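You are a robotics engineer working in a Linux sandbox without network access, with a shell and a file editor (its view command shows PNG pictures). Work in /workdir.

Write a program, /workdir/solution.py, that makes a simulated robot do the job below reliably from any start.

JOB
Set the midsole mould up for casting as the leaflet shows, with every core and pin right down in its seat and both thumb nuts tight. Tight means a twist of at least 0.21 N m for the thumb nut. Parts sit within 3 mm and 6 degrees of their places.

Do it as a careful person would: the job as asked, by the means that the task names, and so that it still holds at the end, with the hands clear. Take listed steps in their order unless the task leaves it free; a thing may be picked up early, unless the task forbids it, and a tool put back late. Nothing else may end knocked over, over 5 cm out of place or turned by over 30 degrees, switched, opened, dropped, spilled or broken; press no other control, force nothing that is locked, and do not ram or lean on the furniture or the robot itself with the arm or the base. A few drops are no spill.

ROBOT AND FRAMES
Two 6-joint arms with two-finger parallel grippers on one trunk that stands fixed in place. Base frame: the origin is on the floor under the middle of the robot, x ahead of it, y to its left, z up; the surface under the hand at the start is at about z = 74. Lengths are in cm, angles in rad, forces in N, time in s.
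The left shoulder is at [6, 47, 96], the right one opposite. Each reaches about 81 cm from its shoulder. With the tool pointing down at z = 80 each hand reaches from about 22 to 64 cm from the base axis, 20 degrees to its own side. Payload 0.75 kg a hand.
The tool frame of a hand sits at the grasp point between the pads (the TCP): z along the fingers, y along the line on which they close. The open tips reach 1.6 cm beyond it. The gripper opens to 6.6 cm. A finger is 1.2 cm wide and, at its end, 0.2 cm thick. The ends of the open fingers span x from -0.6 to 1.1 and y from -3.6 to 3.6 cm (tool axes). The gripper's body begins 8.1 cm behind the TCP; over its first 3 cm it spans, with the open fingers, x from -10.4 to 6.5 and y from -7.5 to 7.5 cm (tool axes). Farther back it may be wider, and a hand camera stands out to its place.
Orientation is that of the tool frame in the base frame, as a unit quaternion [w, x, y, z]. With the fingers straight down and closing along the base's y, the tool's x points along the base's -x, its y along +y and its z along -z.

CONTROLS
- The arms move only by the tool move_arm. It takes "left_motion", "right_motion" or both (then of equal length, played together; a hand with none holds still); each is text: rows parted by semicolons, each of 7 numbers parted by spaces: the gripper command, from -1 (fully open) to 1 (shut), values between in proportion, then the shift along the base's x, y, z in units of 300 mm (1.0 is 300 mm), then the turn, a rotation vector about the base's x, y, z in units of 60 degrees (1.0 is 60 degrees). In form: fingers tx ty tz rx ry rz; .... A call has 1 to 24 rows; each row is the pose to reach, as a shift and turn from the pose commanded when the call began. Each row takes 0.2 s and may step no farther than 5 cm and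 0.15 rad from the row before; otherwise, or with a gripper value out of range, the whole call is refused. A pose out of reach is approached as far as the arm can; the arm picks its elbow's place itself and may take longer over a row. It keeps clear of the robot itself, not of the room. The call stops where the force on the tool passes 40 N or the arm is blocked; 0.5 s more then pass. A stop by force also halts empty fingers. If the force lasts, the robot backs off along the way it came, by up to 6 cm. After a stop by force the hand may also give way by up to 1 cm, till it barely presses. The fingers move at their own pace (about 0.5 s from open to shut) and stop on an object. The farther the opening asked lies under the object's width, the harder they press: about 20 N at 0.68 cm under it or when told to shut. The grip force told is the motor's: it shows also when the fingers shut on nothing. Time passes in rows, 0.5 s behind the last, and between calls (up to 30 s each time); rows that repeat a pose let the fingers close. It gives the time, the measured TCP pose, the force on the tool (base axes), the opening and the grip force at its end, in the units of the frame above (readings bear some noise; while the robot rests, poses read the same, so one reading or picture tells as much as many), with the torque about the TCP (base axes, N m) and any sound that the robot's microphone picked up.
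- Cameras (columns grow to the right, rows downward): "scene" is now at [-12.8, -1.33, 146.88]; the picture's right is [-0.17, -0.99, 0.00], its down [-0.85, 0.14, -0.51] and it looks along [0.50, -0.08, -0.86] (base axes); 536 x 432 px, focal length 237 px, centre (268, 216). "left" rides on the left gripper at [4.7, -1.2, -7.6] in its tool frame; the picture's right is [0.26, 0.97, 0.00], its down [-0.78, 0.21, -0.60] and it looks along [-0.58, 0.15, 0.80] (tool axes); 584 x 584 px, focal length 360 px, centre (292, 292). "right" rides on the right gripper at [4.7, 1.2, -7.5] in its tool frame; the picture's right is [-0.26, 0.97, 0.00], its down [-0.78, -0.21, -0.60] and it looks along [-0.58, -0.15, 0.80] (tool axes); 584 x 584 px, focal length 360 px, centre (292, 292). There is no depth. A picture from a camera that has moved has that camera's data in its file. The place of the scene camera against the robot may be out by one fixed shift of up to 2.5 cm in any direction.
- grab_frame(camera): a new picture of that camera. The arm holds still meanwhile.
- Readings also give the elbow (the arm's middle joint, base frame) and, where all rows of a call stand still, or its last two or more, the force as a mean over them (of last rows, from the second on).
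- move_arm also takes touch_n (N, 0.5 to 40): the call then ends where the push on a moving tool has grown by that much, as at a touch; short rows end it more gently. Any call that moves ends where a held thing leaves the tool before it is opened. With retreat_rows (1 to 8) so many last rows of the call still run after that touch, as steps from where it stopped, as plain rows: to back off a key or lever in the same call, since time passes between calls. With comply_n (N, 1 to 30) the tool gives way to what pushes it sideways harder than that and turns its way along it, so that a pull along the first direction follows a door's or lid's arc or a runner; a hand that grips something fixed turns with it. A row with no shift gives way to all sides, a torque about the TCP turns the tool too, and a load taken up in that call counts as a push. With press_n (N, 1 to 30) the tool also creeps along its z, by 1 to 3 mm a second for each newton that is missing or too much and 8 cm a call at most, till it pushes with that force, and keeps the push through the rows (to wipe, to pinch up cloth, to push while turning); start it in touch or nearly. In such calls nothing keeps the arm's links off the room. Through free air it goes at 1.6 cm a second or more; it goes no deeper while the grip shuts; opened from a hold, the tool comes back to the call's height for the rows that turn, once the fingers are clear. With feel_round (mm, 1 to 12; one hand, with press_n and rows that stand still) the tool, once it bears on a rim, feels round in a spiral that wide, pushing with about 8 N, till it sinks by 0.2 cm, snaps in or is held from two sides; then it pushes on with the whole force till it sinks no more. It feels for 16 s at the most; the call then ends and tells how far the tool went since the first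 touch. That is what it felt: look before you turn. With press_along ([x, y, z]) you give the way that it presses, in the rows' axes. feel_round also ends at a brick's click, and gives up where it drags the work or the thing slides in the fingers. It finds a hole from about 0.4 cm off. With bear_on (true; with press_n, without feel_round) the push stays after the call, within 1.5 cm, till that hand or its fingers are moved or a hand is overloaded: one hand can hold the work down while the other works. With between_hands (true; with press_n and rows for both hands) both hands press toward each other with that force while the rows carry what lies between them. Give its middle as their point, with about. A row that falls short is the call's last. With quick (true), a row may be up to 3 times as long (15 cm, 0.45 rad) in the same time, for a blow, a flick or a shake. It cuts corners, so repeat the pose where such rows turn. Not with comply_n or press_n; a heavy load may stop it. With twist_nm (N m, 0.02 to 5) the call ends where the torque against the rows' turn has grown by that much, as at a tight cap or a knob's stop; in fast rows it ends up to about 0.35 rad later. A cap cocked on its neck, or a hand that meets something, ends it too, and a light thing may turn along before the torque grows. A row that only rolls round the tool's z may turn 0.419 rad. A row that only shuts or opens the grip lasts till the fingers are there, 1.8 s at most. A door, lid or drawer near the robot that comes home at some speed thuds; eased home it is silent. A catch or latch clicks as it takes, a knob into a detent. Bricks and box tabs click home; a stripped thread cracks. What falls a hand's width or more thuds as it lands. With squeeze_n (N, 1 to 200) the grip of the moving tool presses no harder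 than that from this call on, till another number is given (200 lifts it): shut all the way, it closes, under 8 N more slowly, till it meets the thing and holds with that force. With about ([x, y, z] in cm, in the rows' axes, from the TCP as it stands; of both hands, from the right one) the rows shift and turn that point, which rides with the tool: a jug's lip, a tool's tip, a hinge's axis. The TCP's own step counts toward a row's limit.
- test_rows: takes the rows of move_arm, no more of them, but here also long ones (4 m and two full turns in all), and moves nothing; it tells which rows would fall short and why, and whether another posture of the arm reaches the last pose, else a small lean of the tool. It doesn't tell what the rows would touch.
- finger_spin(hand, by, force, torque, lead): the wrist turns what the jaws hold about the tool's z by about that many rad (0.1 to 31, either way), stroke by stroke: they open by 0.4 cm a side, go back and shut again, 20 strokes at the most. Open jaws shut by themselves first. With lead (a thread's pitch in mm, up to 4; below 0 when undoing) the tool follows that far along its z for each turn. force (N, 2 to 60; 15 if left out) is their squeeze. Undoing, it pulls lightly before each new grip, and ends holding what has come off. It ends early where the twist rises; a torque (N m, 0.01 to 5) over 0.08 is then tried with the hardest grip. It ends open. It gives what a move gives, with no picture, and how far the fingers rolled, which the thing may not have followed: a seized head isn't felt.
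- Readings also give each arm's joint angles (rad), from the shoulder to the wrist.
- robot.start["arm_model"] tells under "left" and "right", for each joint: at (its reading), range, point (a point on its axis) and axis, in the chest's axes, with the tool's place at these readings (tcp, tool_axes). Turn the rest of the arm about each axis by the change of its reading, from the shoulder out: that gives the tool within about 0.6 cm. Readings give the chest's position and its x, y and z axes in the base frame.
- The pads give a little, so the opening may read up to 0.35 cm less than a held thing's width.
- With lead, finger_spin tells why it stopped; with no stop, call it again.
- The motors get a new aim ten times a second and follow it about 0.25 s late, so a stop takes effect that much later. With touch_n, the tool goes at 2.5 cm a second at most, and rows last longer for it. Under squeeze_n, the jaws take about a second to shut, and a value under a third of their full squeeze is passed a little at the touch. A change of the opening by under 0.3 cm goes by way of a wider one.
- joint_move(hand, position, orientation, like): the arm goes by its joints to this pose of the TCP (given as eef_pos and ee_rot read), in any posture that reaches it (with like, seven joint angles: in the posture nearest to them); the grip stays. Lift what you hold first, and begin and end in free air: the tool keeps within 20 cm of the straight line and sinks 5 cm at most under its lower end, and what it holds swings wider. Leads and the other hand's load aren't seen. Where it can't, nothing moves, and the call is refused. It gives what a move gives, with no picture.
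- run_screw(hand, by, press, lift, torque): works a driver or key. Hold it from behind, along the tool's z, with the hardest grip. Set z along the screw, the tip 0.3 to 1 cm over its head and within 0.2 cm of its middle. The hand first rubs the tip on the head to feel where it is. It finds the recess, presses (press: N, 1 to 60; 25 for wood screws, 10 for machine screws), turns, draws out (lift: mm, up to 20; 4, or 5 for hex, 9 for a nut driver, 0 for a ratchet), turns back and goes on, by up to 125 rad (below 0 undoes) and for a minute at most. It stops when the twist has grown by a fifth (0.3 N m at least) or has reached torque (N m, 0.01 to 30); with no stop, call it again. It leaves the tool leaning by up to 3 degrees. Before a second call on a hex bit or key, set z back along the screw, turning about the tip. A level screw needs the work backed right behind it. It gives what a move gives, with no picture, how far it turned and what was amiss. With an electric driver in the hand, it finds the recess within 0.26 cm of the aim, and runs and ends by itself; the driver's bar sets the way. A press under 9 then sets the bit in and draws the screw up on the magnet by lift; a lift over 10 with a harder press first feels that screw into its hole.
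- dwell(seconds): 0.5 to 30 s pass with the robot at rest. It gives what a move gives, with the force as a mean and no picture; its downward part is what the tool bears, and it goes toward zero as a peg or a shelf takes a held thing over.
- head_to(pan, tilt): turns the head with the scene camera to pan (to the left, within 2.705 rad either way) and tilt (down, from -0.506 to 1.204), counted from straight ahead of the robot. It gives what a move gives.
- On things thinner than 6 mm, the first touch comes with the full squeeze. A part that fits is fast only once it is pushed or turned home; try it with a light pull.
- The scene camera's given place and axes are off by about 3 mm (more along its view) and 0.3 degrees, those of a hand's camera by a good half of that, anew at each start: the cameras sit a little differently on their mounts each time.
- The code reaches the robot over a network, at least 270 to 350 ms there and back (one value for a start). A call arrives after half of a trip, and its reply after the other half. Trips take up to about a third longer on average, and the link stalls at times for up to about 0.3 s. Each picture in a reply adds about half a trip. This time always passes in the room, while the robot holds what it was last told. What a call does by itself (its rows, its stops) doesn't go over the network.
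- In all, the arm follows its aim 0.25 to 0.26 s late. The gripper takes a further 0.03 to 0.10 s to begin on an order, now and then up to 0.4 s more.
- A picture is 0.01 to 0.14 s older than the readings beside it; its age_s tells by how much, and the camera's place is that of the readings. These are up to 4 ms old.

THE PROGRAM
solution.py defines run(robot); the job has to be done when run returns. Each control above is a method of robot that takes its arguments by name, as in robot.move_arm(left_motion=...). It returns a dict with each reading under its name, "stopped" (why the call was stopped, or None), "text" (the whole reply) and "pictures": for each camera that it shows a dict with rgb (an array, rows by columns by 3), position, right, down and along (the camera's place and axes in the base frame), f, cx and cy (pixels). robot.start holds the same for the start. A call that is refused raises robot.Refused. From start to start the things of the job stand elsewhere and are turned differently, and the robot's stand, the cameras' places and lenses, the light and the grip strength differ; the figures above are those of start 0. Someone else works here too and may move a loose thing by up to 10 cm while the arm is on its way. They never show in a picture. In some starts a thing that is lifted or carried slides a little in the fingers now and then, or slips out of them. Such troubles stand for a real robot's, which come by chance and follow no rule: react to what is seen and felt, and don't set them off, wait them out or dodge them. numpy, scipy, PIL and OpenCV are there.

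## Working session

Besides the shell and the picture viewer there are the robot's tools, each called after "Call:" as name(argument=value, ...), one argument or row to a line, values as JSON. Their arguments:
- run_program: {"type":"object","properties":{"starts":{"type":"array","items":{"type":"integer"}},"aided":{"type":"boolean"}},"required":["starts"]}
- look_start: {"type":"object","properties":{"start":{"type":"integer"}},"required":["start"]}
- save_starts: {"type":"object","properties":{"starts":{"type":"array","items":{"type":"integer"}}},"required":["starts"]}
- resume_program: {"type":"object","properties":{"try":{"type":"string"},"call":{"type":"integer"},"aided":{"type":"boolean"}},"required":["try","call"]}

Start 0 reads:
t: 0.0
left_eef_pos: [28.64, -2.23, 97.06]
left_ee_rot: [-0.003, 0.003, 1.0, 0.009]
left_ft_force: [0.1, -0.9, -1.2]
left_ft_torque: [0.0, 0.01, -0.02]
left_width: 6.59
left_gripper_force: 0.1
left_joint angles: [1.14, 0.744, 0.0, 0.728, 0.0, 1.689, 1.131]
left_elbow: [16.29, 24.61, 114.1]
right_eef_pos: [40.41, -41.03, 106.06]
right_ee_rot: [-0.007, -0.001, 1.0, -0.003]
right_ft_force: [0.5, 0.6, -0.4]
right_ft_torque: [0.0, 0.02, -0.01]
right_width: 6.59
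right_gripper_force: 0.1
right_joint angles: [0.173, -0.024, 0.0, 1.599, -0.002, 1.581, 0.171]
right_elbow: [11.1, -46.08, 126.11]
chest position: [-0.0, 0.0, 95.99]
chest axes: [[1.0, -0.0002, 0.0], [0.0002, 1.0, 0.0], [0.0, 0.0, 1.0]]
head pan, tilt: [-0.166, 1.035]
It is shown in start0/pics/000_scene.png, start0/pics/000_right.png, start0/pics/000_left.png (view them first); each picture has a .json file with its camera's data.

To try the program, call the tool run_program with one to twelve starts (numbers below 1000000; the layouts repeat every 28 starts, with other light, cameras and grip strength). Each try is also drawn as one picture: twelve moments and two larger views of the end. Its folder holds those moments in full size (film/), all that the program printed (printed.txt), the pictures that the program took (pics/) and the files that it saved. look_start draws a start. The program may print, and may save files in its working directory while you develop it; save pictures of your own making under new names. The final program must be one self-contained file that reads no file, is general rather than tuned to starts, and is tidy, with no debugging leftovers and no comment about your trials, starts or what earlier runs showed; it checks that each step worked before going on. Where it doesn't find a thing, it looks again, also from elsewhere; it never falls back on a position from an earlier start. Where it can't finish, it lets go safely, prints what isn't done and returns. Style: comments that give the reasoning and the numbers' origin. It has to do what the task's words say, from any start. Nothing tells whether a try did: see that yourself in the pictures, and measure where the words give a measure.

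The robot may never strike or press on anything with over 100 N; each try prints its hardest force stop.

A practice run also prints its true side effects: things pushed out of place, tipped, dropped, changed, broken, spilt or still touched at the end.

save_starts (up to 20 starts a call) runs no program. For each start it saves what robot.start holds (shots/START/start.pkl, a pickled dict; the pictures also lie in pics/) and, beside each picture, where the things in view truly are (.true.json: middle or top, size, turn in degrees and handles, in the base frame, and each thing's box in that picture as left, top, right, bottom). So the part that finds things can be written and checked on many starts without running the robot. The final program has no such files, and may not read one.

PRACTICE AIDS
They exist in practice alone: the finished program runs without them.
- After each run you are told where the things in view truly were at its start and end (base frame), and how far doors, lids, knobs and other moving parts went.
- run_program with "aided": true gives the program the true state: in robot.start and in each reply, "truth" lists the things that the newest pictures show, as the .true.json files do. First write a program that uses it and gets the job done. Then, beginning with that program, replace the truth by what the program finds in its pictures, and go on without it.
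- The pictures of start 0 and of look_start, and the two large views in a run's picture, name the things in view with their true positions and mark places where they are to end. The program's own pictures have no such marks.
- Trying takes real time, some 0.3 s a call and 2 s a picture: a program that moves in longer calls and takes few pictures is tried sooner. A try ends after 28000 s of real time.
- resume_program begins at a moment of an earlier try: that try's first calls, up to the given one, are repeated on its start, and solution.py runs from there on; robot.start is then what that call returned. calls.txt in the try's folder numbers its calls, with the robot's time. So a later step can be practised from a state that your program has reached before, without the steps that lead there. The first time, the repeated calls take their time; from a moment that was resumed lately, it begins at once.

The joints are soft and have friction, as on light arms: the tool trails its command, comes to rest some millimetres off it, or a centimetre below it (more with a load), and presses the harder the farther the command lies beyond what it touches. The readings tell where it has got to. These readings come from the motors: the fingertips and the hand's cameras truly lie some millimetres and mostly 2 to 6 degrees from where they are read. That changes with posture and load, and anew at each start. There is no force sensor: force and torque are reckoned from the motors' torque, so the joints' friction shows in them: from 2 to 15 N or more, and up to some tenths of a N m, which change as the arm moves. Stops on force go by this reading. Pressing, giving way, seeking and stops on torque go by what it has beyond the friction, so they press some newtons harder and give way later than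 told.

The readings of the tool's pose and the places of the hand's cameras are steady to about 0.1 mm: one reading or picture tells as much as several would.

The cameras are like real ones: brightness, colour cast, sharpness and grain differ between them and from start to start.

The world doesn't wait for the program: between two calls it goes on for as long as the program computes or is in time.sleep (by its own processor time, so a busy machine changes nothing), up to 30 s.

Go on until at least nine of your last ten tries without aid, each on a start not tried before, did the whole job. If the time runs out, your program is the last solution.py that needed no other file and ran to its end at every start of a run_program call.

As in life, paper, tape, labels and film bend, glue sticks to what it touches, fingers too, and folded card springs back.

```bash
cd /workdir; ls -laR . | head -50; cat start0/pics/*.json; nproc; free -g; python3 -c "import cv2, scipy, numpy; print(cv2.__version__, scipy.__version__, numpy.__version__)"
```

```text
.:
total 16
drwxr-xr-x  4 agent agent 4096 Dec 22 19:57 .
drwxr-xr-x 22 root  root  4096 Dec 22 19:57 ..
drwxr-xr-x  2 agent agent 4096 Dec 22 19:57 pics
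drwxr-xr-x  3 agent agent 4096 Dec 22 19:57 start0

./pics:
total 8
drwxr-xr-x 2 agent agent 4096 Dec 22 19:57 .
drwxr-xr-x 4 agent agent 4096 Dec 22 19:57 ..

./start0:
total 12
drwxr-xr-x 3 agent agent 4096 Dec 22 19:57 .
drwxr-xr-x 4 agent agent 4096 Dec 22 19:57 ..
drwxr-xr-x 2 agent agent 4096 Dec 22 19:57 pics

./start0/pics:
total 1332
drwxr-xr-x 2 agent agent   4096 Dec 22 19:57 .
drwxr-xr-x 3 agent agent   4096 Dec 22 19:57 ..
-rw-r--r-- 1 agent agent    196 Jan  1  1970 000_left.json
-rw-r--r-- 1 agent agent 520422 Jan  1  1970 000_left.png
-rw-r--r-- 1 agent agent    198 Jan  1  1970 000_right.json
-rw-r--r-- 1 agent agent 497137 Jan  1  1970 000_right.png
-rw-r--r-- 1 agent agent    197 Jan  1  1970 000_scene.json
-rw-r--r-- 1 agent agent 317135 Jan  1  1970 000_scene.png
{"position": [23.87, -3.55, 104.64], "right": [-0.2489, 0.9684, 0.0186], "down": [0.7818, 0.1895, 0.5941], "along": [0.5717, 0.1624, -0.8042], "f": 360.4, "cx": 292.0, "cy": 292.0, "age_s": 0.033}{"position": [35.74, -39.75, 113.73], "right": [0.2544, 0.9671, -0.008], "down": [0.7843, -0.2015, 0.5867], "along": [0.5658, -0.1555, -0.8097], "f": 360.4, "cx": 292.0, "cy": 292.0, "age_s": 0.027}{"position": [-12.8, -1.33, 146.88], "right": [-0.1661, -0.9861, 0.0], "down": [-0.8483, 0.1429, -0.5098], "along": [0.5027, -0.0847, -0.8603], "f": 236.9, "cx": 268.0, "cy": 216.0, "age_s": 0.037}2
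               total        used        free      shared  buff/cache   available
Mem:               3           0           3           0           0           3
Swap:              0           0           0
4.12.0 1.16.1 2.3.5
```

View /workdir/start0/pics/000_scene.png

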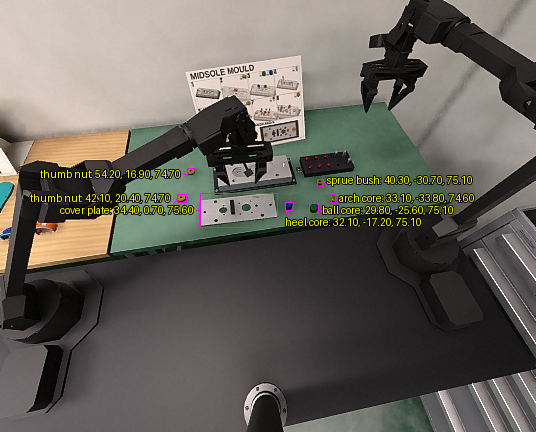

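View /workdir/start0/pics/000_right.png

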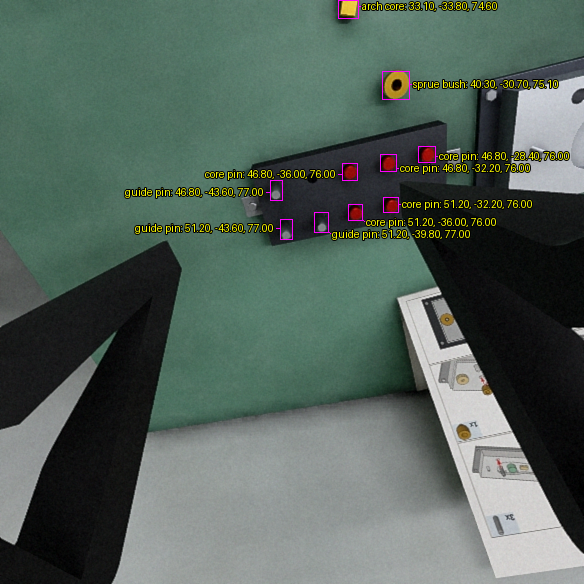

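View /workdir/start0/pics/000_left.png

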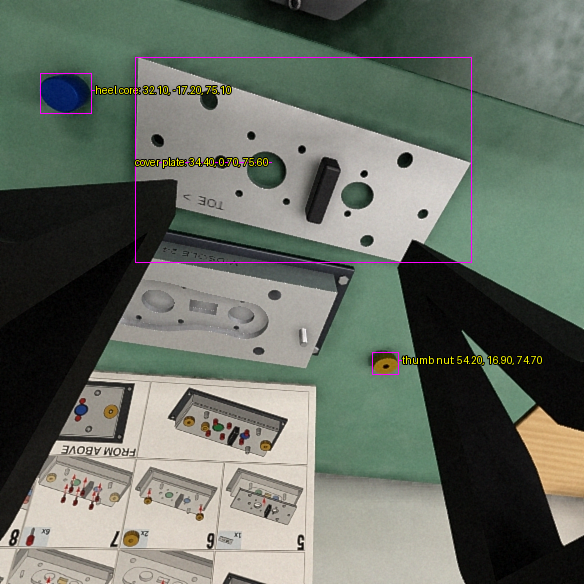

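Call:
save_starts(
  starts=[0,1,2,3,4,5,6,7,8,9,10,11,12,13,14,15,16,17,18,19],
)

```text
shots/0: start.pkl, pics/000_scene.true.json, pics/000_right.true.json, pics/000_left.true.json
shots/1: start.pkl, pics/000_scene.true.json, pics/000_right.true.json, pics/000_left.true.json
shots/2: start.pkl, pics/000_scene.true.json, pics/000_right.true.json, pics/000_left.true.json
shots/3: start.pkl, pics/000_scene.true.json, pics/000_right.true.json, pics/000_left.true.json
shots/4: start.pkl, pics/000_scene.true.json, pics/000_right.true.json, pics/000_left.true.json
shots/5: start.pkl, pics/000_scene.true.json, pics/000_right.true.json, pics/000_left.true.json
shots/6: start.pkl, pics/000_scene.true.json, pics/000_right.true.json, pics/000_left.true.json
shots/7: start.pkl, pics/000_scene.true.json, pics/000_right.true.json, pics/000_left.true.json
shots/8: start.pkl, pics/000_scene.true.json, pics/000_right.true.json, pics/000_left.true.json
shots/9: start.pkl, pics/000_scene.true.json, pics/000_right.true.json, pics/000_left.true.json
shots/10: start.pkl, pics/000_scene.true.json, pics/000_right.true.json, pics/000_left.true.json
shots/11: start.pkl, pics/000_scene.true.json, pics/000_right.true.json, pics/000_left.true.json
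shots/12: start.pkl, pics/000_scene.true.json, pics/000_right.true.json, pics/000_left.true.json
shots/13: start.pkl, pics/000_scene.true.json, pics/000_right.true.json, pics/000_left.true.json
shots/14: start.pkl, pics/000_scene.true.json, pics/000_right.true.json, pics/000_left.true.json
shots/15: start.pkl, pics/000_scene.true.json, pics/000_right.true.json, pics/000_left.true.json
shots/16: start.pkl, pics/000_scene.true.json, pics/000_right.true.json, pics/000_left.true.json
shots/17: start.pkl, pics/000_scene.true.json, pics/000_right.true.json, pics/000_left.true.json
shots/18: start.pkl, pics/000_scene.true.json, pics/000_right.true.json, pics/000_left.true.json
shots/19: start.pkl, pics/000_scene.true.json, pics/000_right.true.json, pics/000_left.true.json
```

Call:
look_start(
  start=1,
)

```text
t: 0.0
left_eef_pos: [28.68, -1.32, 97.1]
left_ee_rot: [-0.003, 0.004, 1.0, 0.008]
left_ft_force: [-0.3, 0.0, -0.2]
left_ft_torque: [-0.02, 0.02, 0.0]
left_width: 6.6
left_gripper_force: 0.0
left_joint angles: [1.131, 0.696, 0.0, 0.813, 0.0, 1.651, 1.124]
left_elbow: [16.1, 25.5, 115.18]
right_eef_pos: [28.54, -39.8, 106.9]
right_ee_rot: [-0.005, -0.001, 1.0, -0.003]
right_ft_force: [-0.2, -0.1, 0.9]
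right_ft_torque: [0.0, 0.01, 0.0]
right_width: 6.6
right_gripper_force: 0.0
right_joint angles: [0.311, -0.396, 0.0, 1.937, -0.002, 1.613, 0.309]
right_elbow: [0.22, -48.89, 125.99]
chest position: [0.01, -0.0, 95.98]
chest axes: [[1.0, 0.0, 0.0], [0.0, 1.0, 0.0], [0.0, 0.0, 1.0]]
head pan, tilt: [0.044, 1.136]
pictures: runs/002_start1/pics/000_scene.png, runs/002_start1/pics/000_right.png, runs/002_start1/pics/000_left.png
```

Call:
save_starts(
  starts=[20,21,22,23,24,25,26,27],
)

```text
shots/20: start.pkl, pics/000_scene.true.json, pics/000_right.true.json, pics/000_left.true.json
shots/21: start.pkl, pics/000_scene.true.json, pics/000_right.true.json, pics/000_left.true.json
shots/22: start.pkl, pics/000_scene.true.json, pics/000_right.true.json, pics/000_left.true.json
shots/23: start.pkl, pics/000_scene.true.json, pics/000_right.true.json, pics/000_left.true.json
shots/24: start.pkl, pics/000_scene.true.json, pics/000_right.true.json, pics/000_left.true.json
shots/25: start.pkl, pics/000_scene.true.json, pics/000_right.true.json, pics/000_left.true.json
shots/26: start.pkl, pics/000_scene.true.json, pics/000_right.true.json, pics/000_left.true.json
shots/27: start.pkl, pics/000_scene.true.json, pics/000_right.true.json, pics/000_left.true.json
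```

```bash
cd /workdir; ls shots/0 shots/0/pics; cat shots/0/pics/000_scene.true.json; echo; cat shots/0/pics/000_right.true.json; echo;  cat shots/0/pics/000_left.true.json; python3 -c "
import pickle
d=pickle.load(open('shots/0/start.pkl','rb'))
for k,v in d.items():
    if k!='pictures': print(k,':',v)
for k,v in d['pictures'].items(): print(k,{a:(b if a!='rgb' else b.shape) for a,b in v.items()})
"
```

```text
shots/0:
pics
start.pkl

shots/0/pics:
000_left.json
000_left.png
000_left.true.json
000_right.json
000_right.png
000_right.true.json
000_scene.json
000_scene.png
000_scene.true.json
{"time_s": 0.0, "things": [{"name": "core pin", "centre": [46.8, -28.4, 76.0], "size": [1.3, 1.3, 3.4], "yaw": -90.0, "tilt": 0, "foot_top_z": [74.2, 77.7]}, {"name": "core pin", "centre": [46.8, -32.2, 76.0], "size": [1.3, 1.3, 3.4], "yaw": -90.0, "tilt": 0, "foot_top_z": [74.2, 77.7]}, {"name": "core pin", "centre": [51.2, -32.2, 76.0], "size": [1.3, 1.3, 3.4], "yaw": -90.0, "tilt": 0, "foot_top_z": [74.2, 77.7]}, {"name": "core pin", "centre": [46.8, -36.0, 76.0], "size": [1.3, 1.3, 3.4], "yaw": -90.0, "tilt": 0, "foot_top_z": [74.2, 77.7]}, {"name": "core pin", "centre": [51.2, -36.0, 76.0], "size": [1.3, 1.3, 3.4], "yaw": -90.0, "tilt": 0, "foot_top_z": [74.2, 77.7]}, {"name": "sprue bush", "centre": [40.3, -30.7, 75.1], "size": [2.2, 2.2, 2.2], "yaw": -110.0, "tilt": 0, "foot_top_z": [74.0, 76.2], "box": [317, 179, 323, 186]}, {"name": "guide pin", "centre": [51.2, -39.8, 77.0], "size": [1.2, 1.2, 4.4], "yaw": -90.0, "tilt": 0, "foot_top_z": [74.8, 79.2]}, {"name": "guide pin", "centre": [46.8, -43.6, 77.0], "size": [1.2, 1.2, 4.4], "yaw": -90.0, "tilt": 0, "foot_top_z": [74.8, 79.2]}, {"name": "guide pin", "centre": [51.2, -43.6, 77.0], "size": [1.2, 1.2, 4.4], "yaw": -90.0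, "tilt": 0, "foot_top_z": [74.8, 79.2]}, {"name": "heel core", "centre": [32.1, -17.2, 75.1], "size": [2.6, 2.2, 2.2], "yaw": -75.0, "tilt": 0, "foot_top_z": [74.0, 76.2], "box": [285, 202, 293, 210]}, {"name": "ball core", "centre": [29.8, -25.6, 75.1], "size": [2.9, 2.7, 2.2], "yaw": 146.0, "tilt": 0, "foot_top_z": [74.0, 76.2], "box": [309, 203, 318, 213]}, {"name": "arch core", "centre": [33.1, -33.8, 74.6], "size": [2.6, 1.4, 1.3], "yaw": -19.0, "tilt": 0, "foot_top_z": [74.0, 75.3], "box": [331, 194, 335, 202]}, {"name": "cover plate", "centre": [34.4, 0.7, 75.6], "size": [26.4, 10.4, 3.2], "yaw": -92.0, "tilt": 0, "foot_top_z": [74.0, 77.2], "box": [200, 193, 277, 227]}, {"name": "thumb nut", "centre": [42.1, 20.4, 74.7], "size": [3.0, 3.0, 1.5], "yaw": 68.0, "tilt": 0, "foot_top_z": [74.0, 75.5], "box": [177, 194, 186, 202]}, {"name": "thumb nut", "centre": [54.2, 16.9, 74.7], "size": [3.0, 3.0, 1.5], "yaw": 123.0, "tilt": 0, "foot_top_z": [74.0, 75.5], "box": [187, 168, 195, 175]}]}
{"time_s": 0.0, "things": [{"name": "core pin", "centre": [46.8, -28.4, 76.0], "size": [1.3, 1.3, 3.4], "yaw": -90.0, "tilt": 0, "foot_top_z": [74.2, 77.7], "box": [418, 146, 435, 162]}, {"name": "core pin", "centre": [46.8, -32.2, 76.0], "size": [1.3, 1.3, 3.4], "yaw": -90.0, "tilt": 0, "foot_top_z": [74.2, 77.7], "box": [380, 154, 396, 171]}, {"name": "core pin", "centre": [51.2, -32.2, 76.0], "size": [1.3, 1.3, 3.4], "yaw": -90.0, "tilt": 0, "foot_top_z": [74.2, 77.7], "box": [383, 197, 398, 212]}, {"name": "core pin", "centre": [46.8, -36.0, 76.0], "size": [1.3, 1.3, 3.4], "yaw": -90.0, "tilt": 0, "foot_top_z": [74.2, 77.7], "box": [342, 163, 357, 180]}, {"name": "core pin", "centre": [51.2, -36.0, 76.0], "size": [1.3, 1.3, 3.4], "yaw": -90.0, "tilt": 0, "foot_top_z": [74.2, 77.7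], "box": [348, 204, 362, 220]}, {"name": "sprue bush", "centre": [40.3, -30.7, 75.1], "size": [2.2, 2.2, 2.2], "yaw": -110.0, "tilt": 0, "foot_top_z": [74.0, 76.2], "box": [382, 71, 409, 99]}, {"name": "guide pin", "centre": [51.2, -39.8, 77.0], "size": [1.2, 1.2, 4.4], "yaw": -90.0, "tilt": 0, "foot_top_z": [74.8, 79.2], "box": [314, 212, 328, 232]}, {"name": "guide pin", "centre": [46.8, -43.6, 77.0], "size": [1.2, 1.2, 4.4], "yaw": -90.0, "tilt": 0, "foot_top_z": [74.8, 79.2], "box": [270, 180, 282, 200]}, {"name": "guide pin", "centre": [51.2, -43.6, 77.0], "size": [1.2, 1.2, 4.4], "yaw": -90.0, "tilt": 0, "foot_top_z": [74.8, 79.2], "box": [280, 219, 292, 239]}, {"name": "heel core", "centre": [32.1, -17.2, 75.1], "size": [2.6, 2.2, 2.2], "yaw": -75.0, "tilt": 0, "foot_top_z": [74.0, 76.2]}, {"name": "ball core", "centre": [29.8, -25.6, 75.1], "size": [2.9, 2.7, 2.2], "yaw": 146.0, "tilt": 0, "foot_top_z": [74.0, 76.2]}, {"name": "arch core", "centre": [33.1, -33.8, 74.6], "size": [2.6, 1.4, 1.3], "yaw": -19.0, "tilt": 0, "foot_top_z": [74.0, 75.3], "box": [338, 0, 358, 18]}, {"name": "cover plate", "centre": [34.4, 0.7, 75.6], "size": [26.4, 10.4, 3.2], "yaw": -92.0, "tilt": 0, "foot_top_z": [74.0, 77.2]}, {"name": "thumb nut", "centre": [42.1, 20.4, 74.7], "size": [3.0, 3.0, 1.5], "yaw": 68.0, "tilt": 0, "foot_top_z": [74.0, 75.5]}, {"name": "thumb nut", "centre": [54.2, 16.9, 74.7], "size": [3.0, 3.0, 1.5], "yaw": 123.0, "tilt": 0, "foot_top_z": [74.0, 75.5]}]}
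{"time_s": 0.0, "things": [{"name": "core pin", "centre": [46.8, -28.4, 76.0], "size": [1.3, 1.3, 3.4], "yaw": -90.0, "tilt": 0, "foot_top_z": [74.2, 77.7]}, {"name": "core pin", "centre": [46.8, -32.2, 76.0], "size": [1.3, 1.3, 3.4], "yaw": -90.0, "tilt": 0, "foot_top_z": [74.2, 77.7]}, {"name": "core pin", "centre": [51.2, -32.2, 76.0], "size": [1.3, 1.3, 3.4], "yaw": -90.0, "tilt": 0, "foot_top_z": [74.2, 77.7]}, {"name": "core pin", "centre": [46.8, -36.0, 76.0], "size": [1.3, 1.3, 3.4], "yaw": -90.0, "tilt": 0, "foot_top_z": [74.2, 77.7]}, {"name": "core pin", "centre": [51.2, -36.0, 76.0], "size": [1.3, 1.3, 3.4], "yaw": -90.0, "tilt": 0, "foot_top_z": [74.2, 77.7]}, {"name": "sprue bush", "centre": [40.3, -30.7, 75.1], "size": [2.2, 2.2, 2.2], "yaw": -110.0, "tilt": 0, "foot_top_z": [74.0, 76.2]}, {"name": "guide pin", "centre": [51.2, -39.8, 77.0], "size": [1.2, 1.2, 4.4], "yaw": -90.0, "tilt": 0, "foot_top_z": [74.8, 79.2]}, {"name": "guide pin", "centre": [46.8, -43.6, 77.0], "size": [1.2, 1.2, 4.4], "yaw": -90.0, "tilt": 0, "foot_top_z": [74.8, 79.2]}, {"name": "guide pin", "centre": [51.2, -43.6, 77.0], "size": [1.2, 1.2, 4.4], "yaw": -90.0, "tilt": 0, "foot_top_z": [74.8, 79.2]}, {"name": "heel core", "centre": [32.1, -17.2, 75.1], "size": [2.6, 2.2, 2.2], "yaw": -75.0, "tilt": 0, "foot_top_z": [74.0, 76.2], "box": [40, 73, 91, 113]}, {"name": "ball core", "centre": [29.8, -25.6, 75.1], "size": [2.9, 2.7, 2.2], "yaw": 146.0, "tilt": 0, "foot_top_z": [74.0, 76.2]}, {"name": "arch core", "centre": [33.1, -33.8, 74.6], "size": [2.6, 1.4, 1.3], "yaw": -19.0, "tilt": 0, "foot_top_z": [74.0, 75.3]}, {"name": "cover plate", "centre": [34.4, 0.7, 75.6], "size": [26.4, 10.4, 3.2], "yaw": -92.0, "tilt": 0, "foot_top_z": [74.0, 77.2], "box": [135, 57, 471, 262]}, {"name":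 "thumb nut", "centre": [42.1, 20.4, 74.7], "size": [3.0, 3.0, 1.5], "yaw": 68.0, "tilt": 0, "foot_top_z": [74.0, 75.5]}, {"name": "thumb nut", "centre": [54.2, 16.9, 74.7], "size": [3.0, 3.0, 1.5], "yaw": 123.0, "tilt": 0, "foot_top_z": [74.0, 75.5], "box": [372, 352, 398, 374]}]}stopped : None
text : t: 0.0
left_eef_pos: [28.64, -2.23, 97.06]
left_ee_rot: [-0.003, 0.003, 1.0, 0.009]
left_ft_force: [0.1, -0.9, -1.2]
left_ft_torque: [0.0, 0.01, -0.02]
left_width: 6.59
left_gripper_force: 0.1
left_joint angles: [1.14, 0.744, 0.0, 0.728, 0.0, 1.689, 1.131]
left_elbow: [16.29, 24.61, 114.1]
right_eef_pos: [40.41, -41.03, 106.06]
right_ee_rot: [-0.007, -0.001, 1.0, -0.003]
right_ft_force: [0.5, 0.6, -0.4]
right_ft_torque: [0.0, 0.02, -0.01]
right_width: 6.59
right_gripper_force: 0.1
right_joint angles: [0.173, -0.024, 0.0, 1.599, -0.002, 1.581, 0.171]
right_elbow: [11.1, -46.08, 126.11]
chest position: [-0.0, 0.0, 95.99]
chest axes: [[1.0, -0.0002, 0.0], [0.0002, 1.0, 0.0], [0.0, 0.0, 1.0]]
head pan, tilt: [-0.166, 1.035]
t : 0.0
left_eef_pos : [28.64, -2.23, 97.06]
left_ee_rot : [-0.003, 0.003, 1.0, 0.009]
left_ft_force : [0.1, -0.9, -1.2]
left_ft_torque : [0.0, 0.01, -0.02]
left_width : 6.59
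left_gripper_force : 0.1
left_joint angles : [1.14, 0.744, 0.0, 0.728, 0.0, 1.689, 1.131]
left_elbow : [16.29, 24.61, 114.1]
right_eef_pos : [40.41, -41.03, 106.06]
right_ee_rot : [-0.007, -0.001, 1.0, -0.003]
right_ft_force : [0.5, 0.6, -0.4]
right_ft_torque : [0.0, 0.02, -0.01]
right_width : 6.59
right_gripper_force : 0.1
right_joint angles : [0.173, -0.024, 0.0, 1.599, -0.002, 1.581, 0.171]
right_elbow : [11.1, -46.08, 126.11]
chest position : [-0.0, 0.0, 95.99]
chest axes : [[1.0, -0.0002, 0.0], [0.0002, 1.0, 0.0], [0.0, 0.0, 1.0]]
head pan, tilt : [-0.166, 1.035]
arm_model : {'left': {'at': [1.13953, 0.74351, 0.0, 0.72763, 0.00017, 1.68913, 1.13132], 'range': [[-3.05433, 3.05433], [-1.81514, 1.22173], [0.0, 0.0], [0.03491, 3.10669], [-3.05433, 3.05433], [-1.8326, 2.19911], [-3.05433, 3.05433]], 'point': [[6.0, 47.0, -4.81], [6.0, 47.0, 0.0], [6.0, 47.0, 0.0], [16.32, 24.57, 18.05], [24.64, 6.49, 20.04], [28.8, -2.55, 21.03], [28.72, -2.37, 10.56]], 'axis': [[0.0, 0.0, -1.0], [0.9084, 0.4181, 0.0], [0.0, 0.0, 0.0], [0.9084, 0.4181, 0.0], [-0.416, 0.9039, -0.0994], [0.9084, 0.418, -0.0002], [0.008, -0.0169, 0.9998]], 'slides': [False, False, False, False, False, False, False], 'tcp': [28.65, -2.21, 1.06], 'tool_axes': [[-0.9999, 0.0074, 0.0074], [0.0075, 0.9998, 0.0168], [-0.0072, 0.0169, -0.9998]]}, 'right': {'at': [0.17349, -0.02478, 0.0, 1.59959, -0.00244, 1.58144, 0.17104], 'range': [[-3.05433, 3.05433], [-1.81514, 1.22173], [0.0, 0.0], [0.03491, 3.10669], [-3.05433, 3.05433], [-1.8326, 2.19911], [-3.05433, 3.05433]], 'point': [[6.0, -47.0, -4.8], [6.0, -47.0, 0.0], [6.0, -47.0, 0.0], [11.13, -46.1, 30.14], [30.83, -42.65, 30.06], [40.68, -40.92, 30.02], [40.54, -40.98, 19.54]], 'axis': [[0.0, 0.0, 1.0], [-0.1725, 0.985, 0.0], [0.0, 0.0, 0.0], [-0.1725, 0.985, 0.0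], [0.985, 0.1725, -0.0041], [-0.1726, 0.985, -0.0025], [-0.014, -0.005, -0.9999]], 'slides': [False, False, False, False, False, False, False], 'tcp': [40.41, -41.02, 10.04], 'tool_axes': [[-0.9999, -0.0016, 0.0132], [-0.0016, 1.0, -0.0049], [-0.0132, -0.005, -0.9999]]}}
scene {'position': array([-12.8 ,  -1.33, 146.88]), 'right': array([-0.1661, -0.9861,  0.    ]), 'down': array([-0.8483,  0.1429, -0.5098]), 'along': array([ 0.5027, -0.0847, -0.8603]), 'f': 236.9, 'cx': 268.0, 'cy': 216.0, 'age_s': 0.037, 'rgb': (432, 536, 3)}
right {'position': array([ 35.74, -39.75, 113.73]), 'right': array([ 0.2544,  0.9671, -0.008 ]), 'down': array([ 0.7843, -0.2015,  0.5867]), 'along': array([ 0.5658, -0.1555, -0.8097]), 'f': 360.4, 'cx': 292.0, 'cy': 292.0, 'age_s': 0.027, 'rgb': (584, 584, 3)}
left {'position': array([ 23.87,  -3.55, 104.64]), 'right': array([-0.2489,  0.9684,  0.0186]), 'down': array([0.7818, 0.1895, 0.5941]), 'along': array([ 0.5717,  0.1624, -0.8042]), 'f': 360.4, 'cx': 292.0, 'cy': 292.0, 'age_s': 0.033, 'rgb': (584, 584, 3)}
```

View /workdir/runs/002_start1/pics/000_scene.png

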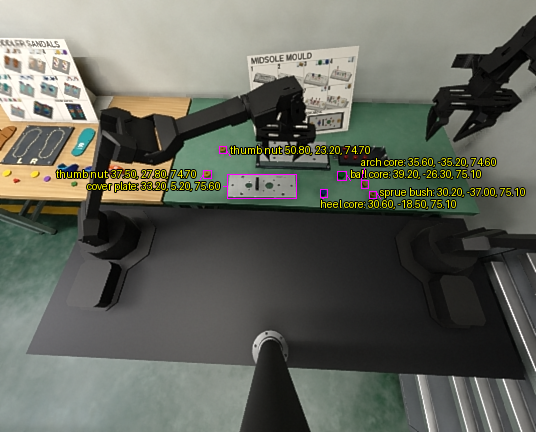

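```bash
cd /workdir; mkdir -p dev view; cat > dev/mont.py <<'E'
import cv2, numpy as np, json, pickle
for g in range(2):
    ims=[]
    for s in range(g*14,g*14+14):
        im=cv2.imread(f'shots/{s}/pics/000_scene.png')
        c=im[20:270,120:440].copy()
        c=cv2.resize(c,None,fx=1.5,fy=1.5,interpolation=cv2.INTER_CUBIC)
        cv2.putText(c,str(s),(5,20),0,0.7,(0,0,255),2)
        ims.append(c)
    ims+= [np.zeros_like(ims[0])]*2
    cv2.imwrite(f'view/m{g}.png',np.vstack([np.hstack(ims[i:i+4]) for i in range(0,16,4)]))
for s in range(28):
    t=json.load(open(f'shots/{s}/pics/000_scene.true.json'))['things']
    d=pickle.load(open(f'shots/{s}/start.pkl','rb'))
    print(s,' | '.join(f"{x['name'][:4]} {x['centre'][0]:.0f},{x['centre'][1]:.0f},{x['yaw']:.0f}" for x in t if 'pin' not in x['name']), [x['foot_top_z'][0] for x in t if 'plate' in x['name']])
    p=np.array([x['centre'] for x in t if 'pin' in x['name']]); print('    pins',len(p),p.mean(0).round(1),[x['yaw'] for x in t if 'pin' in x['name']][:1], d['left_eef_pos'],d['right_eef_pos'],d['chest position'])
E
python3 dev/mont.py
```

```text
0 spru 40,-31,-110 | heel 32,-17,-75 | ball 30,-26,146 | arch 33,-34,-19 | cove 34,1,-92 | thum 42,20,68 | thum 54,17,123 [74.0]
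    pins 8 [ 49.  -36.5  76.4] [-90.0] [28.64, -2.23, 97.06] [40.41, -41.03, 106.06] [-0.0, 0.0, 95.99]
1 spru 30,-37,133 | heel 31,-18,8 | ball 39,-26,-87 | arch 36,-35,-161 | cove 33,5,-88 | thum 38,28,-121 | thum 51,23,-115 [74.0]
    pins 9 [ 49.2 -35.6  76.3] [-90.0] [28.68, -1.32, 97.1] [28.54, -39.8, 106.9] [0.01, -0.0, 95.98]
2 spru 35,-17,50 | heel 31,-24,157 | ball 42,-31,-109 | arch 37,-26,-91 | cove 33,0,-85 | thum 39,24,-148 | thum 52,18,93 | leaf 71,-16,-99 [74.0]
    pins 7 [ 48.7 -37.1  76.4] [-90.0] [35.21, 1.0, 97.09] [36.27, -43.92, 101.41] [0.01, 0.01, 95.99]
3 spru 40,-31,-175 | heel 35,-23,-94 | ball 33,-32,-104 | arch 28,-24,-92 | cove 36,7,81 | thum 49,26,88 | thum 49,16,178 [74.0]
    pins 9 [ 49.2 -35.6  76.3] [-90.0] [35.2, 0.73, 97.07] [34.36, -36.18, 107.73] [-0.01, 0.01, 96.0]
4 spru 56,-12,-97 | heel 38,-24,-116 | ball 30,-27,153 | arch 41,-42,-54 | cove 34,8,85 | thum 46,15,11 | thum 60,16,-18 [74.0]
    pins 9 [ 49.2 -35.6  76.3] [-90.0] [28.8, 0.92, 104.68] [41.85, -42.32, 102.81] [0.01, 0.02, 96.0]
5 spru 62,-18,-70 | heel 44,-32,-162 | ball 41,-23,4 | arch 46,-28,-1 | cove 38,-1,-91 | thum 58,12,27 | thum 57,20,16 [74.0]
    pins 9 [ 54.2 -35.6  76.3] [-90.0] [35.12, -0.57, 97.05] [32.26, -32.03, 107.58] [-0.01, -0.0, 96.0]
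6 spru 55,-46,42 | heel 36,-15,-137 | ball 39,-27,-169 | arch 34,-32,-62 | cove 33,2,-91 | thum 51,16,102 | thum 58,22,-55 [74.0]
    pins 9 [ 49.2 -35.6  76.3] [-90.0] [35.15, 1.39, 97.07] [40.99, -38.76, 110.08] [-0.01, -0.03, 95.99]
7 spru 36,-36,-176 | heel 30,-23,-71 | ball 39,-27,-101 | arch 30,-35,-57 | cove 32,2,-91 | thum 42,13,-127 | thum 51,18,-74 [74.0]
    pins 9 [ 49.2 -35.6  76.3] [-90.0] [28.51, -3.32, 97.09] [36.06, -38.62, 108.46] [-0.01, 0.0, 95.99]
8 spru 40,-42,-17 | heel 42,-28,-60 | ball 48,-28,-85 | arch 46,-39,169 | cove 43,-3,-93 | thum 55,13,-132 | thum 55,20,-42 [74.0]
    pins 9 [ 59.  -35.5  76.3] [57.0] [28.76, 1.23, 103.81] [31.68, -32.2, 110.34] [-0.02, -0.01, 96.0]
9 spru 56,-47,103 | heel 41,-30,-55 | ball 33,-32,-84 | arch 41,-36,-45 | cove 34,-1,-96 | thum 53,23,117 | thum 50,16,66 [74.0]
    pins 9 [ 49.2 -35.6  76.3] [-90.0] [35.14, -0.15, 97.05] [41.96, -41.64, 109.15] [-0.0, -0.01, 96.01]
10 heel 35,-24,-67 | ball 30,-29,-81 | arch 43,-42,-73 | cove 32,-4,-88 | thum 40,22,103 | thum 58,23,175 | leaf 73,-7,-90 [74.0]
    pins 8 [ 49.6 -36.5  76.4] [-90.0] [35.18, 0.65, 97.1] [31.86, -37.3, 107.17] [-0.0, 0.01, 96.01]
11 spru 47,-44,-150 | heel 46,-21,154 | ball 48,-35,-114 | arch 41,-35,-63 | cove 44,-3,-92 | thum 51,25,158 | thum 55,17,77 [74.0]
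    pins 9 [ 59.2 -35.6  76.3] [-90.0] [28.67, -2.18, 97.07] [28.99, -36.06, 110.05] [-0.03, -0.0, 96.01]
12 spru 61,-31,-99 | heel 29,-22,109 | ball 34,-24,-2 | cove 32,-5,-91 | thum 43,8,-38 | thum 50,19,-28 [74.0]
    pins 9 [ 49.2 -40.6  76.3] [-90.0] [28.64, -2.45, 97.1] [38.74, -41.52, 100.01] [-0.01, -0.02, 96.0]
13 spru 39,-23,38 | heel 30,-27,28 | ball 42,-30,178 | arch 36,-35,-91 | cove 33,-0,-86 | thum 54,13,-90 | thum 54,20,165 [74.0]
    pins 9 [ 49.2 -35.6  76.3] [-90.0] [28.5, -3.53, 97.04] [30.43, -33.98, 101.95] [0.01, -0.01, 96.02]
14 spru 64,-37,-65 | heel 37,-20,-86 | ball 37,-29,13 | arch 44,-28,42 | cove 38,0,-84 | thum 60,15,-54 | thum 59,23,-39 [74.0]
    pins 9 [ 54.2 -35.6  76.3] [-90.0] [34.96, 3.74, 99.89] [39.72, -37.41, 108.77] [-0.02, 0.03, 95.99]
15 spru 41,-28,93 | heel 37,-22,172 | ball 32,-32,-87 | arch 32,-22,-115 | cove 34,-2,-85 | thum 37,17,96 | thum 50,18,135 | leaf 68,-5,-81 [74.0]
    pins 8 [ 49.6 -36.5  76.4] [-90.0] [28.58, -2.97, 97.04] [33.07, -32.29, 99.73] [-0.0, 0.0, 96.0]
16 spru 56,-31,-55 | heel 34,-9,-86 | ball 28,-18,-32 | arch 35,-36,107 | cove 34,11,-91 | thum 43,14,147 | thum 57,12,-80 [74.0]
    pins 5 [ 48.6 -37.5  76.6] [-90.0] [28.48, -3.79, 97.08] [35.34, -47.42, 101.78] [0.01, -0.01, 96.0]
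17 spru 58,-46,20 | heel 39,-23,-6 | ball 38,-34,-107 | arch 31,-38,167 | cove 34,6,-90 | thum 49,17,-55 | thum 66,18,81 | leaf 68,-11,-94 [74.0]
    pins 8 [ 49.6 -36.5  76.4] [-90.0] [28.66, -1.75, 97.09] [28.37, -40.36, 102.56] [0.0, -0.01, 95.99]
18 spru 60,-26,-18 | heel 37,-18,-100 | ball 32,-28,-78 | arch 32,-35,-110 | cove 32,2,-91 | thum 33,21,107 | thum 42,13,-1 | leaf 70,-0,-86 [74.0]
    pins 8 [ 49.  -36.5  76.4] [-90.0] [28.63, -2.52, 97.09] [38.51, -38.25, 103.46] [0.02, -0.01, 96.0]
19 spru 49,-35,12 | heel 48,-30,-105 | ball 39,-15,-149 | arch 42,-33,-82 | cove 44,4,-93 | thum 54,14,-13 | thum 66,26,-76 [74.0]
    pins 9 [ 59.2 -35.6  76.3] [-90.0] [35.17, -1.42, 97.38] [39.94, -35.64, 101.81] [-0.02, -0.0, 96.0]
20 spru 42,-51,-112 | heel 30,-28,-63 | ball 29,-33,-169 | arch 34,-38,-91 | cove 29,-0,-86 | thum 50,16,45 | thum 56,15,91 | leaf 66,-10,-96 [74.0]
    pins 5 [ 43.6 -36.8  76.4] [-90.0] [28.42, -4.47, 97.13] [32.83, -46.62, 102.77] [0.01, -0.01, 96.0]
21 spru 62,-9,-25 | heel 30,-28,-143 | ball 35,-18,-107 | arch 40,-36,-67 | cove 34,2,79 | thum 38,20,-92 | thum 48,32,-62 [74.0]
    pins 9 [ 48.7 -34.9  76.2] [30.0] [34.84, 4.37, 97.14] [35.06, -33.73, 99.68] [-0.01, -0.01, 96.01]
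22 spru 57,-43,128 | heel 37,-30,118 | ball 30,-27,-68 | arch 34,-40,-70 | cove 34,4,-102 | thum 43,29,76 | leaf 70,-1,-94 [74.0]
    pins 5 [ 49.4 -39.8  76.6] [-90.0] [28.44, -3.77, 97.02] [32.95, -44.41, 102.86] [0.02, 0.01, 95.99]
23 spru 43,-41,155 | heel 35,-20,37 | ball 34,-29,-125 | arch 44,-29,-104 | cove 34,-2,-96 | thum 45,21,110 | thum 58,20,-10 [74.0]
    pins 9 [ 49.2 -35.6  76.3] [-90.0] [28.47, -3.68, 97.12] [31.68, -34.12, 104.53] [-0.01, -0.0, 96.02]
24 spru 31,-48,124 | heel 32,-8,-99 | ball 29,-27,-65 | arch 35,-42,-69 | cove 28,9,-85 | thum 52,15,161 | thum 50,23,149 | leaf 69,-1,-87 [74.0]
    pins 5 [ 44.4 -39.8  76.6] [-90.0] [28.43, -4.22, 97.0] [30.31, -42.27, 99.63] [-0.0, -0.02, 96.01]
25 spru 56,-42,6 | heel 33,-29,57 | ball 33,-23,-93 | arch 35,-34,-59 | cove 28,0,-88 | thum 44,24,23 | thum 57,21,6 | leaf 66,-15,-85 [74.0]
    pins 5 [ 44.4 -39.8  76.6] [-90.0] [28.61, -2.77, 97.02] [31.18, -44.78, 100.31] [0.01, 0.0, 95.99]
26 spru 31,-41,51 | heel 39,-30,3 | ball 43,-22,71 | arch 37,-43,-63 | cove 39,-4,-93 | thum 53,16,-160 | thum 57,24,74 | leaf 75,-10,-97 [74.0]
    pins 5 [ 54.4 -44.8  76.6] [-90.0] [35.19, -0.48, 97.08] [37.56, -45.8, 105.13] [0.0, 0.01, 95.99]
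27 spru 38,-45,-37 | heel 32,-22,-47 | ball 40,-28,-77 | arch 31,-30,-60 | cove 34,0,-89 | thum 46,17,-82 | thum 68,19,-151 | leaf 71,-8,-95 [74.0]
    pins 8 [ 48.9 -36.   76.2] [125.0] [35.2, -1.2, 97.35] [40.17, -39.32, 102.88] [0.01, -0.01, 96.0]
```

View /workdir/view/m0.png

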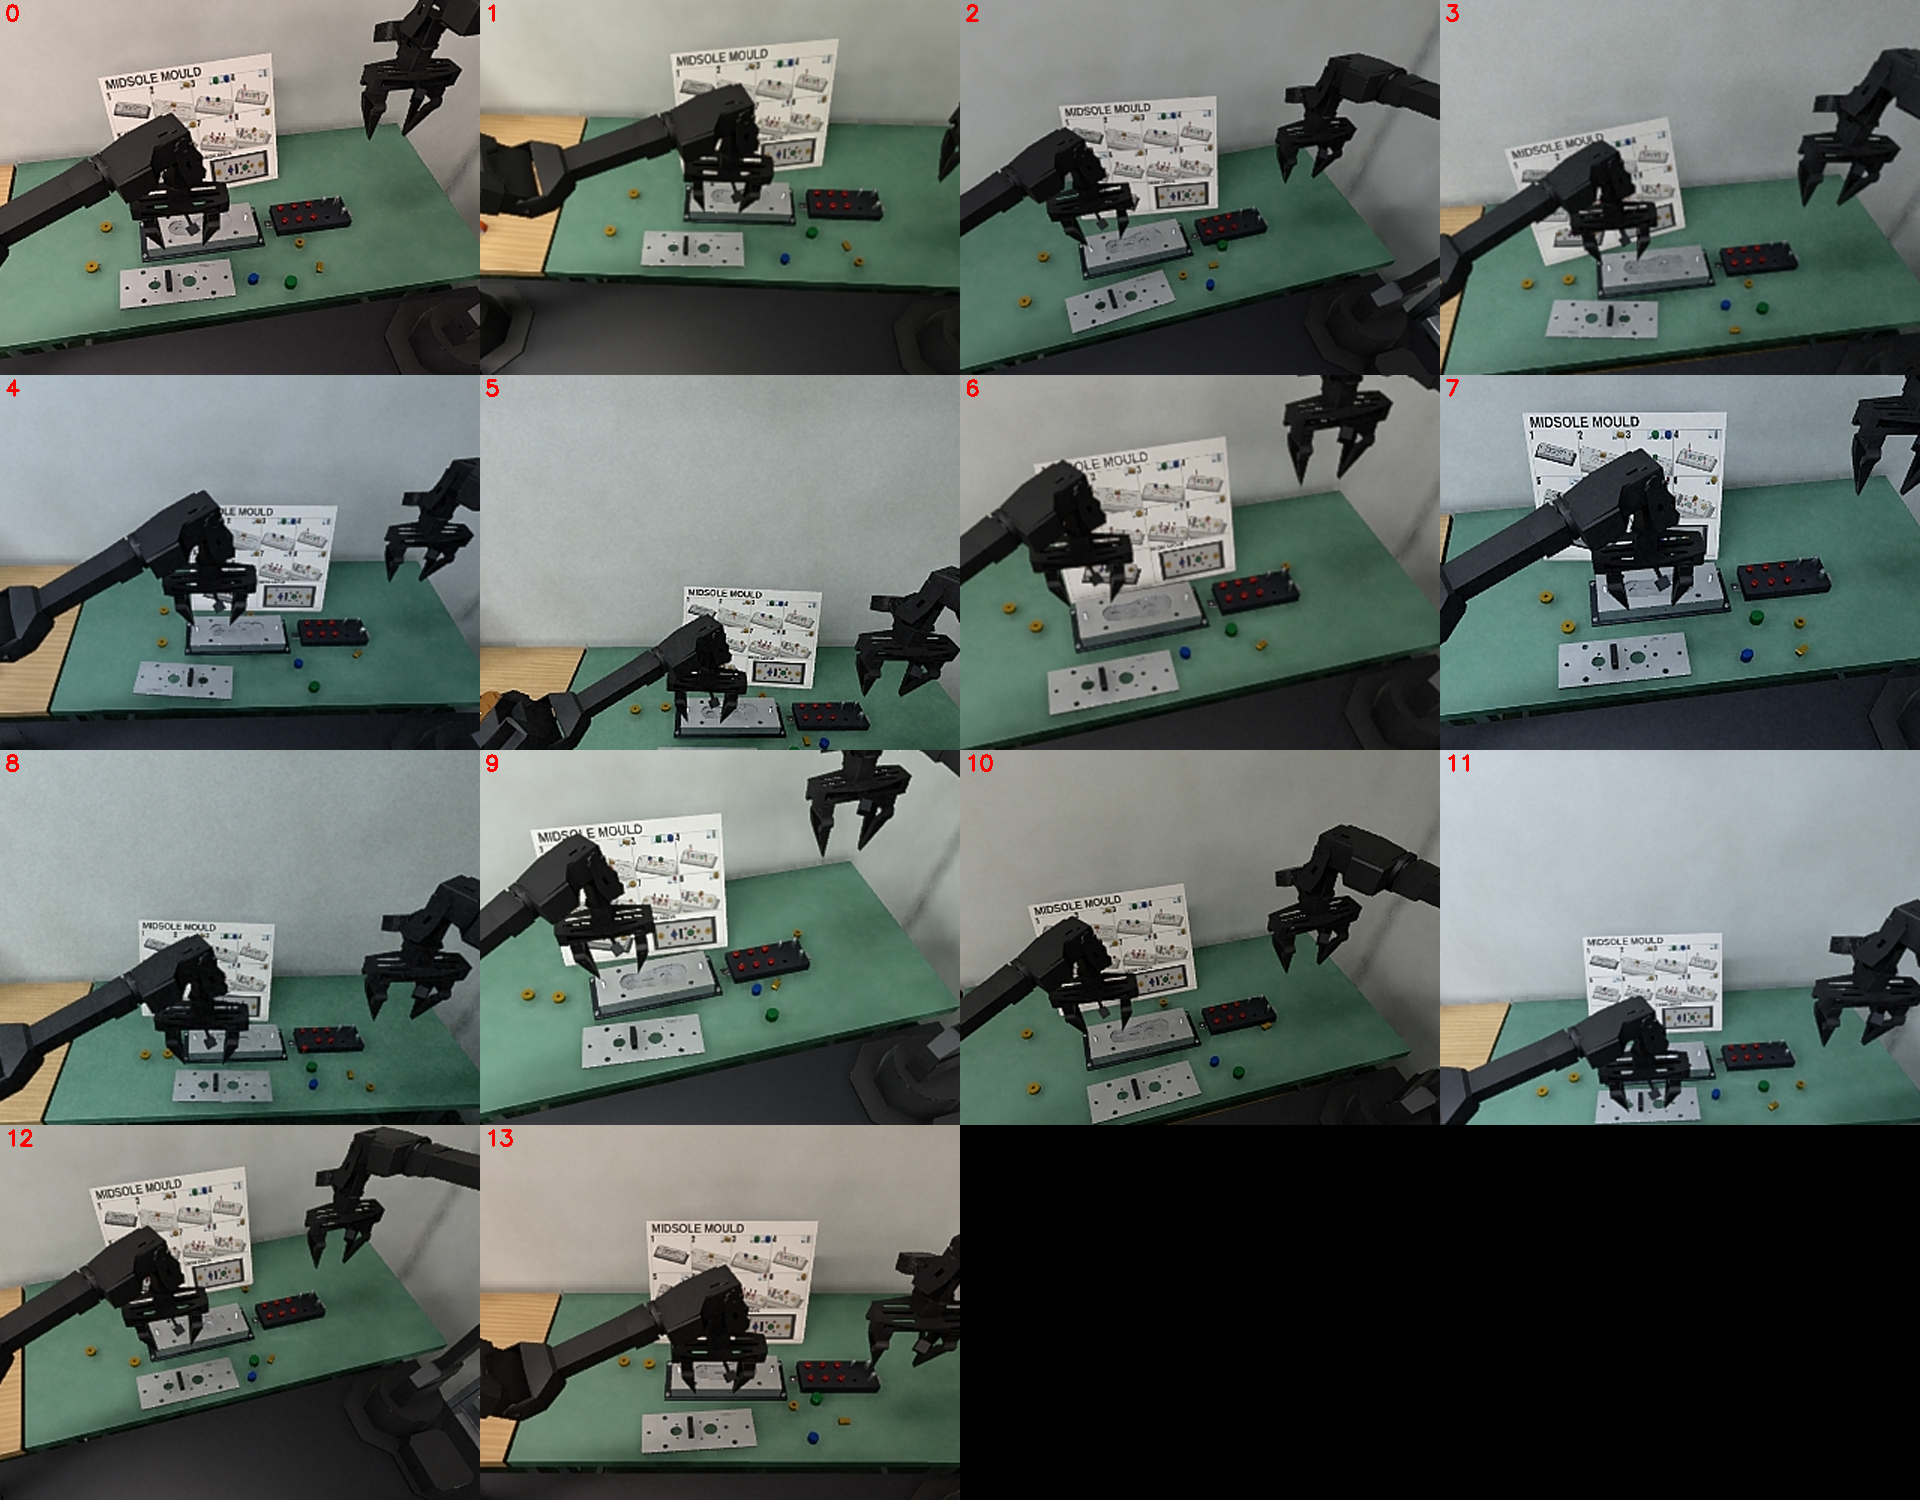

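```bash
cd /workdir; for s in 2 10 15 17; do python3 -c "
import json
for x in json.load(open('shots/$s/pics/000_scene.true.json'))['things']:
    if 'leaf' in x['name']: print(x)
"; done
cat > dev/base0.py <<'E'
import numpy as np, cv2, pickle
from scipy.spatial.transform import Rotation as Rot
def q2R(q): return Rot.from_quat([q[1],q[2],q[3],q[0]]).as_matrix()
def R2q(R):
    q=Rot.from_matrix(R).as_quat(); return [q[3],q[0],q[1],q[2]]
DOWN=np.diag([-1.,1,-1])
def rz(a): return Rot.from_rotvec([0,0,a]).as_matrix()
def ry(a): return Rot.from_rotvec([0,a,0]).as_matrix()
def rx(a): return Rot.from_rotvec([a,0,0]).as_matrix()
class Arm:
    def __init__(s,robot,side):
        s.r=robot; s.side=side; s.last=robot.start
        s.p=np.array(robot.start[side+'_eef_pos']); s.R=q2R(robot.start[side+'_ee_rot']); s.g=-1
    def go(s,p=None,R=None,g=None,step=4.0,hold=1,**kw):
        p=s.p if p is None else np.array(p,float); R=s.R if R is None else R
        if g is not None: s.g=g
        while True:
            d=p-s.p; w=Rot.from_matrix(R@s.R.T).as_rotvec()
            n=max(1,int(np.ceil(max(np.linalg.norm(d)/step,np.linalg.norm(w)/0.14))))
            m=min(n,24-hold)
            rows=[[s.g,*(d*k/n/30),*(w*k/n/(np.pi/3))] for k in range(1,m+1)]
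            rows+= [rows[-1]]*hold
            out=s.r.move_arm(**{s.side+'_motion':';'.join(' '.join('%.5f'%v for v in r) for r in rows)},**kw)
            s.p=s.p+d*m/n; s.R=Rot.from_rotvec(w*m/n).as_matrix()@s.R; s.last=out
            if m==n or out['stopped']: return out
E
cat > dev/e1.py <<'E'
def run(robot):
    L=Arm(robot,'left'); R=Arm(robot,'right')
    log=[]
    def snap(c):
        o=robot.grab_frame(camera=c); log.append(o); return o
    o=L.go([30,25,100]); print(o['text'], o.keys(), o['pictures'].keys())
    o=robot.head_to(pan=-0.1,tilt=0.75); print(o['text'],o['pictures'].keys())
    o=snap('scene'); print(o['text'])
    for p,pit in [([45,0,102],-0.6),([52,5,100],-0.6),([52,-8,100],-0.6),([55,5,92],-0.6),([55,-8,92],-0.6)]:
        o=L.go(p,ry(pit)@DOWN); print(p,o['left_eef_pos'],o['left_ee_rot'],o['stopped'])
        snap('left')
    for p,pit in [([40,-5,95],0),([42,-5,86],0),([46,-8,88],0.4),([32,0,88],0.4)]:
        o=L.go(p,ry(pit)@DOWN); print(p,o['left_eef_pos'],o['left_ee_rot'],o['stopped'])
        snap('left')
    L.go([30,25,100],DOWN)
    for p,pit in [([44,-36,86],0),([30,-26,83],0),([31,-30,83],0),([36,-30,82],0)]:
        o=R.go(p,ry(pit)@DOWN); print(p,o['right_eef_pos'],o['right_ee_rot'],o['stopped'])
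        snap('right')
    pickle.dump(log,open('log.pkl','wb'))
E
cat dev/base0.py dev/e1.py > solution.py
```

```text
{'name': 'leaflet', 'centre': [71.1, -16.0, 87.3], 'size': [42.0, 19.3, 26.5], 'yaw': -99.0, 'tilt': 0, 'foot_top_z': [74.0, 100.5], 'box': [186, 84, 292, 167]}
{'name': 'leaflet', 'centre': [73.4, -6.9, 87.3], 'size': [42.0, 19.3, 26.5], 'yaw': -90.0, 'tilt': 0, 'foot_top_z': [74.0, 100.5], 'box': [165, 109, 278, 197]}
{'name': 'leaflet', 'centre': [68.2, -5.2, 87.3], 'size': [42.0, 19.3, 26.5], 'yaw': -81.0, 'tilt': 0, 'foot_top_z': [74.0, 100.5], 'box': [184, 58, 311, 166]}
{'name': 'leaflet', 'centre': [67.5, -11.3, 87.3], 'size': [42.0, 19.3, 26.5], 'yaw': -94.0, 'tilt': 0, 'foot_top_z': [74.0, 100.5], 'box': [252, 165, 354, 238]}
```

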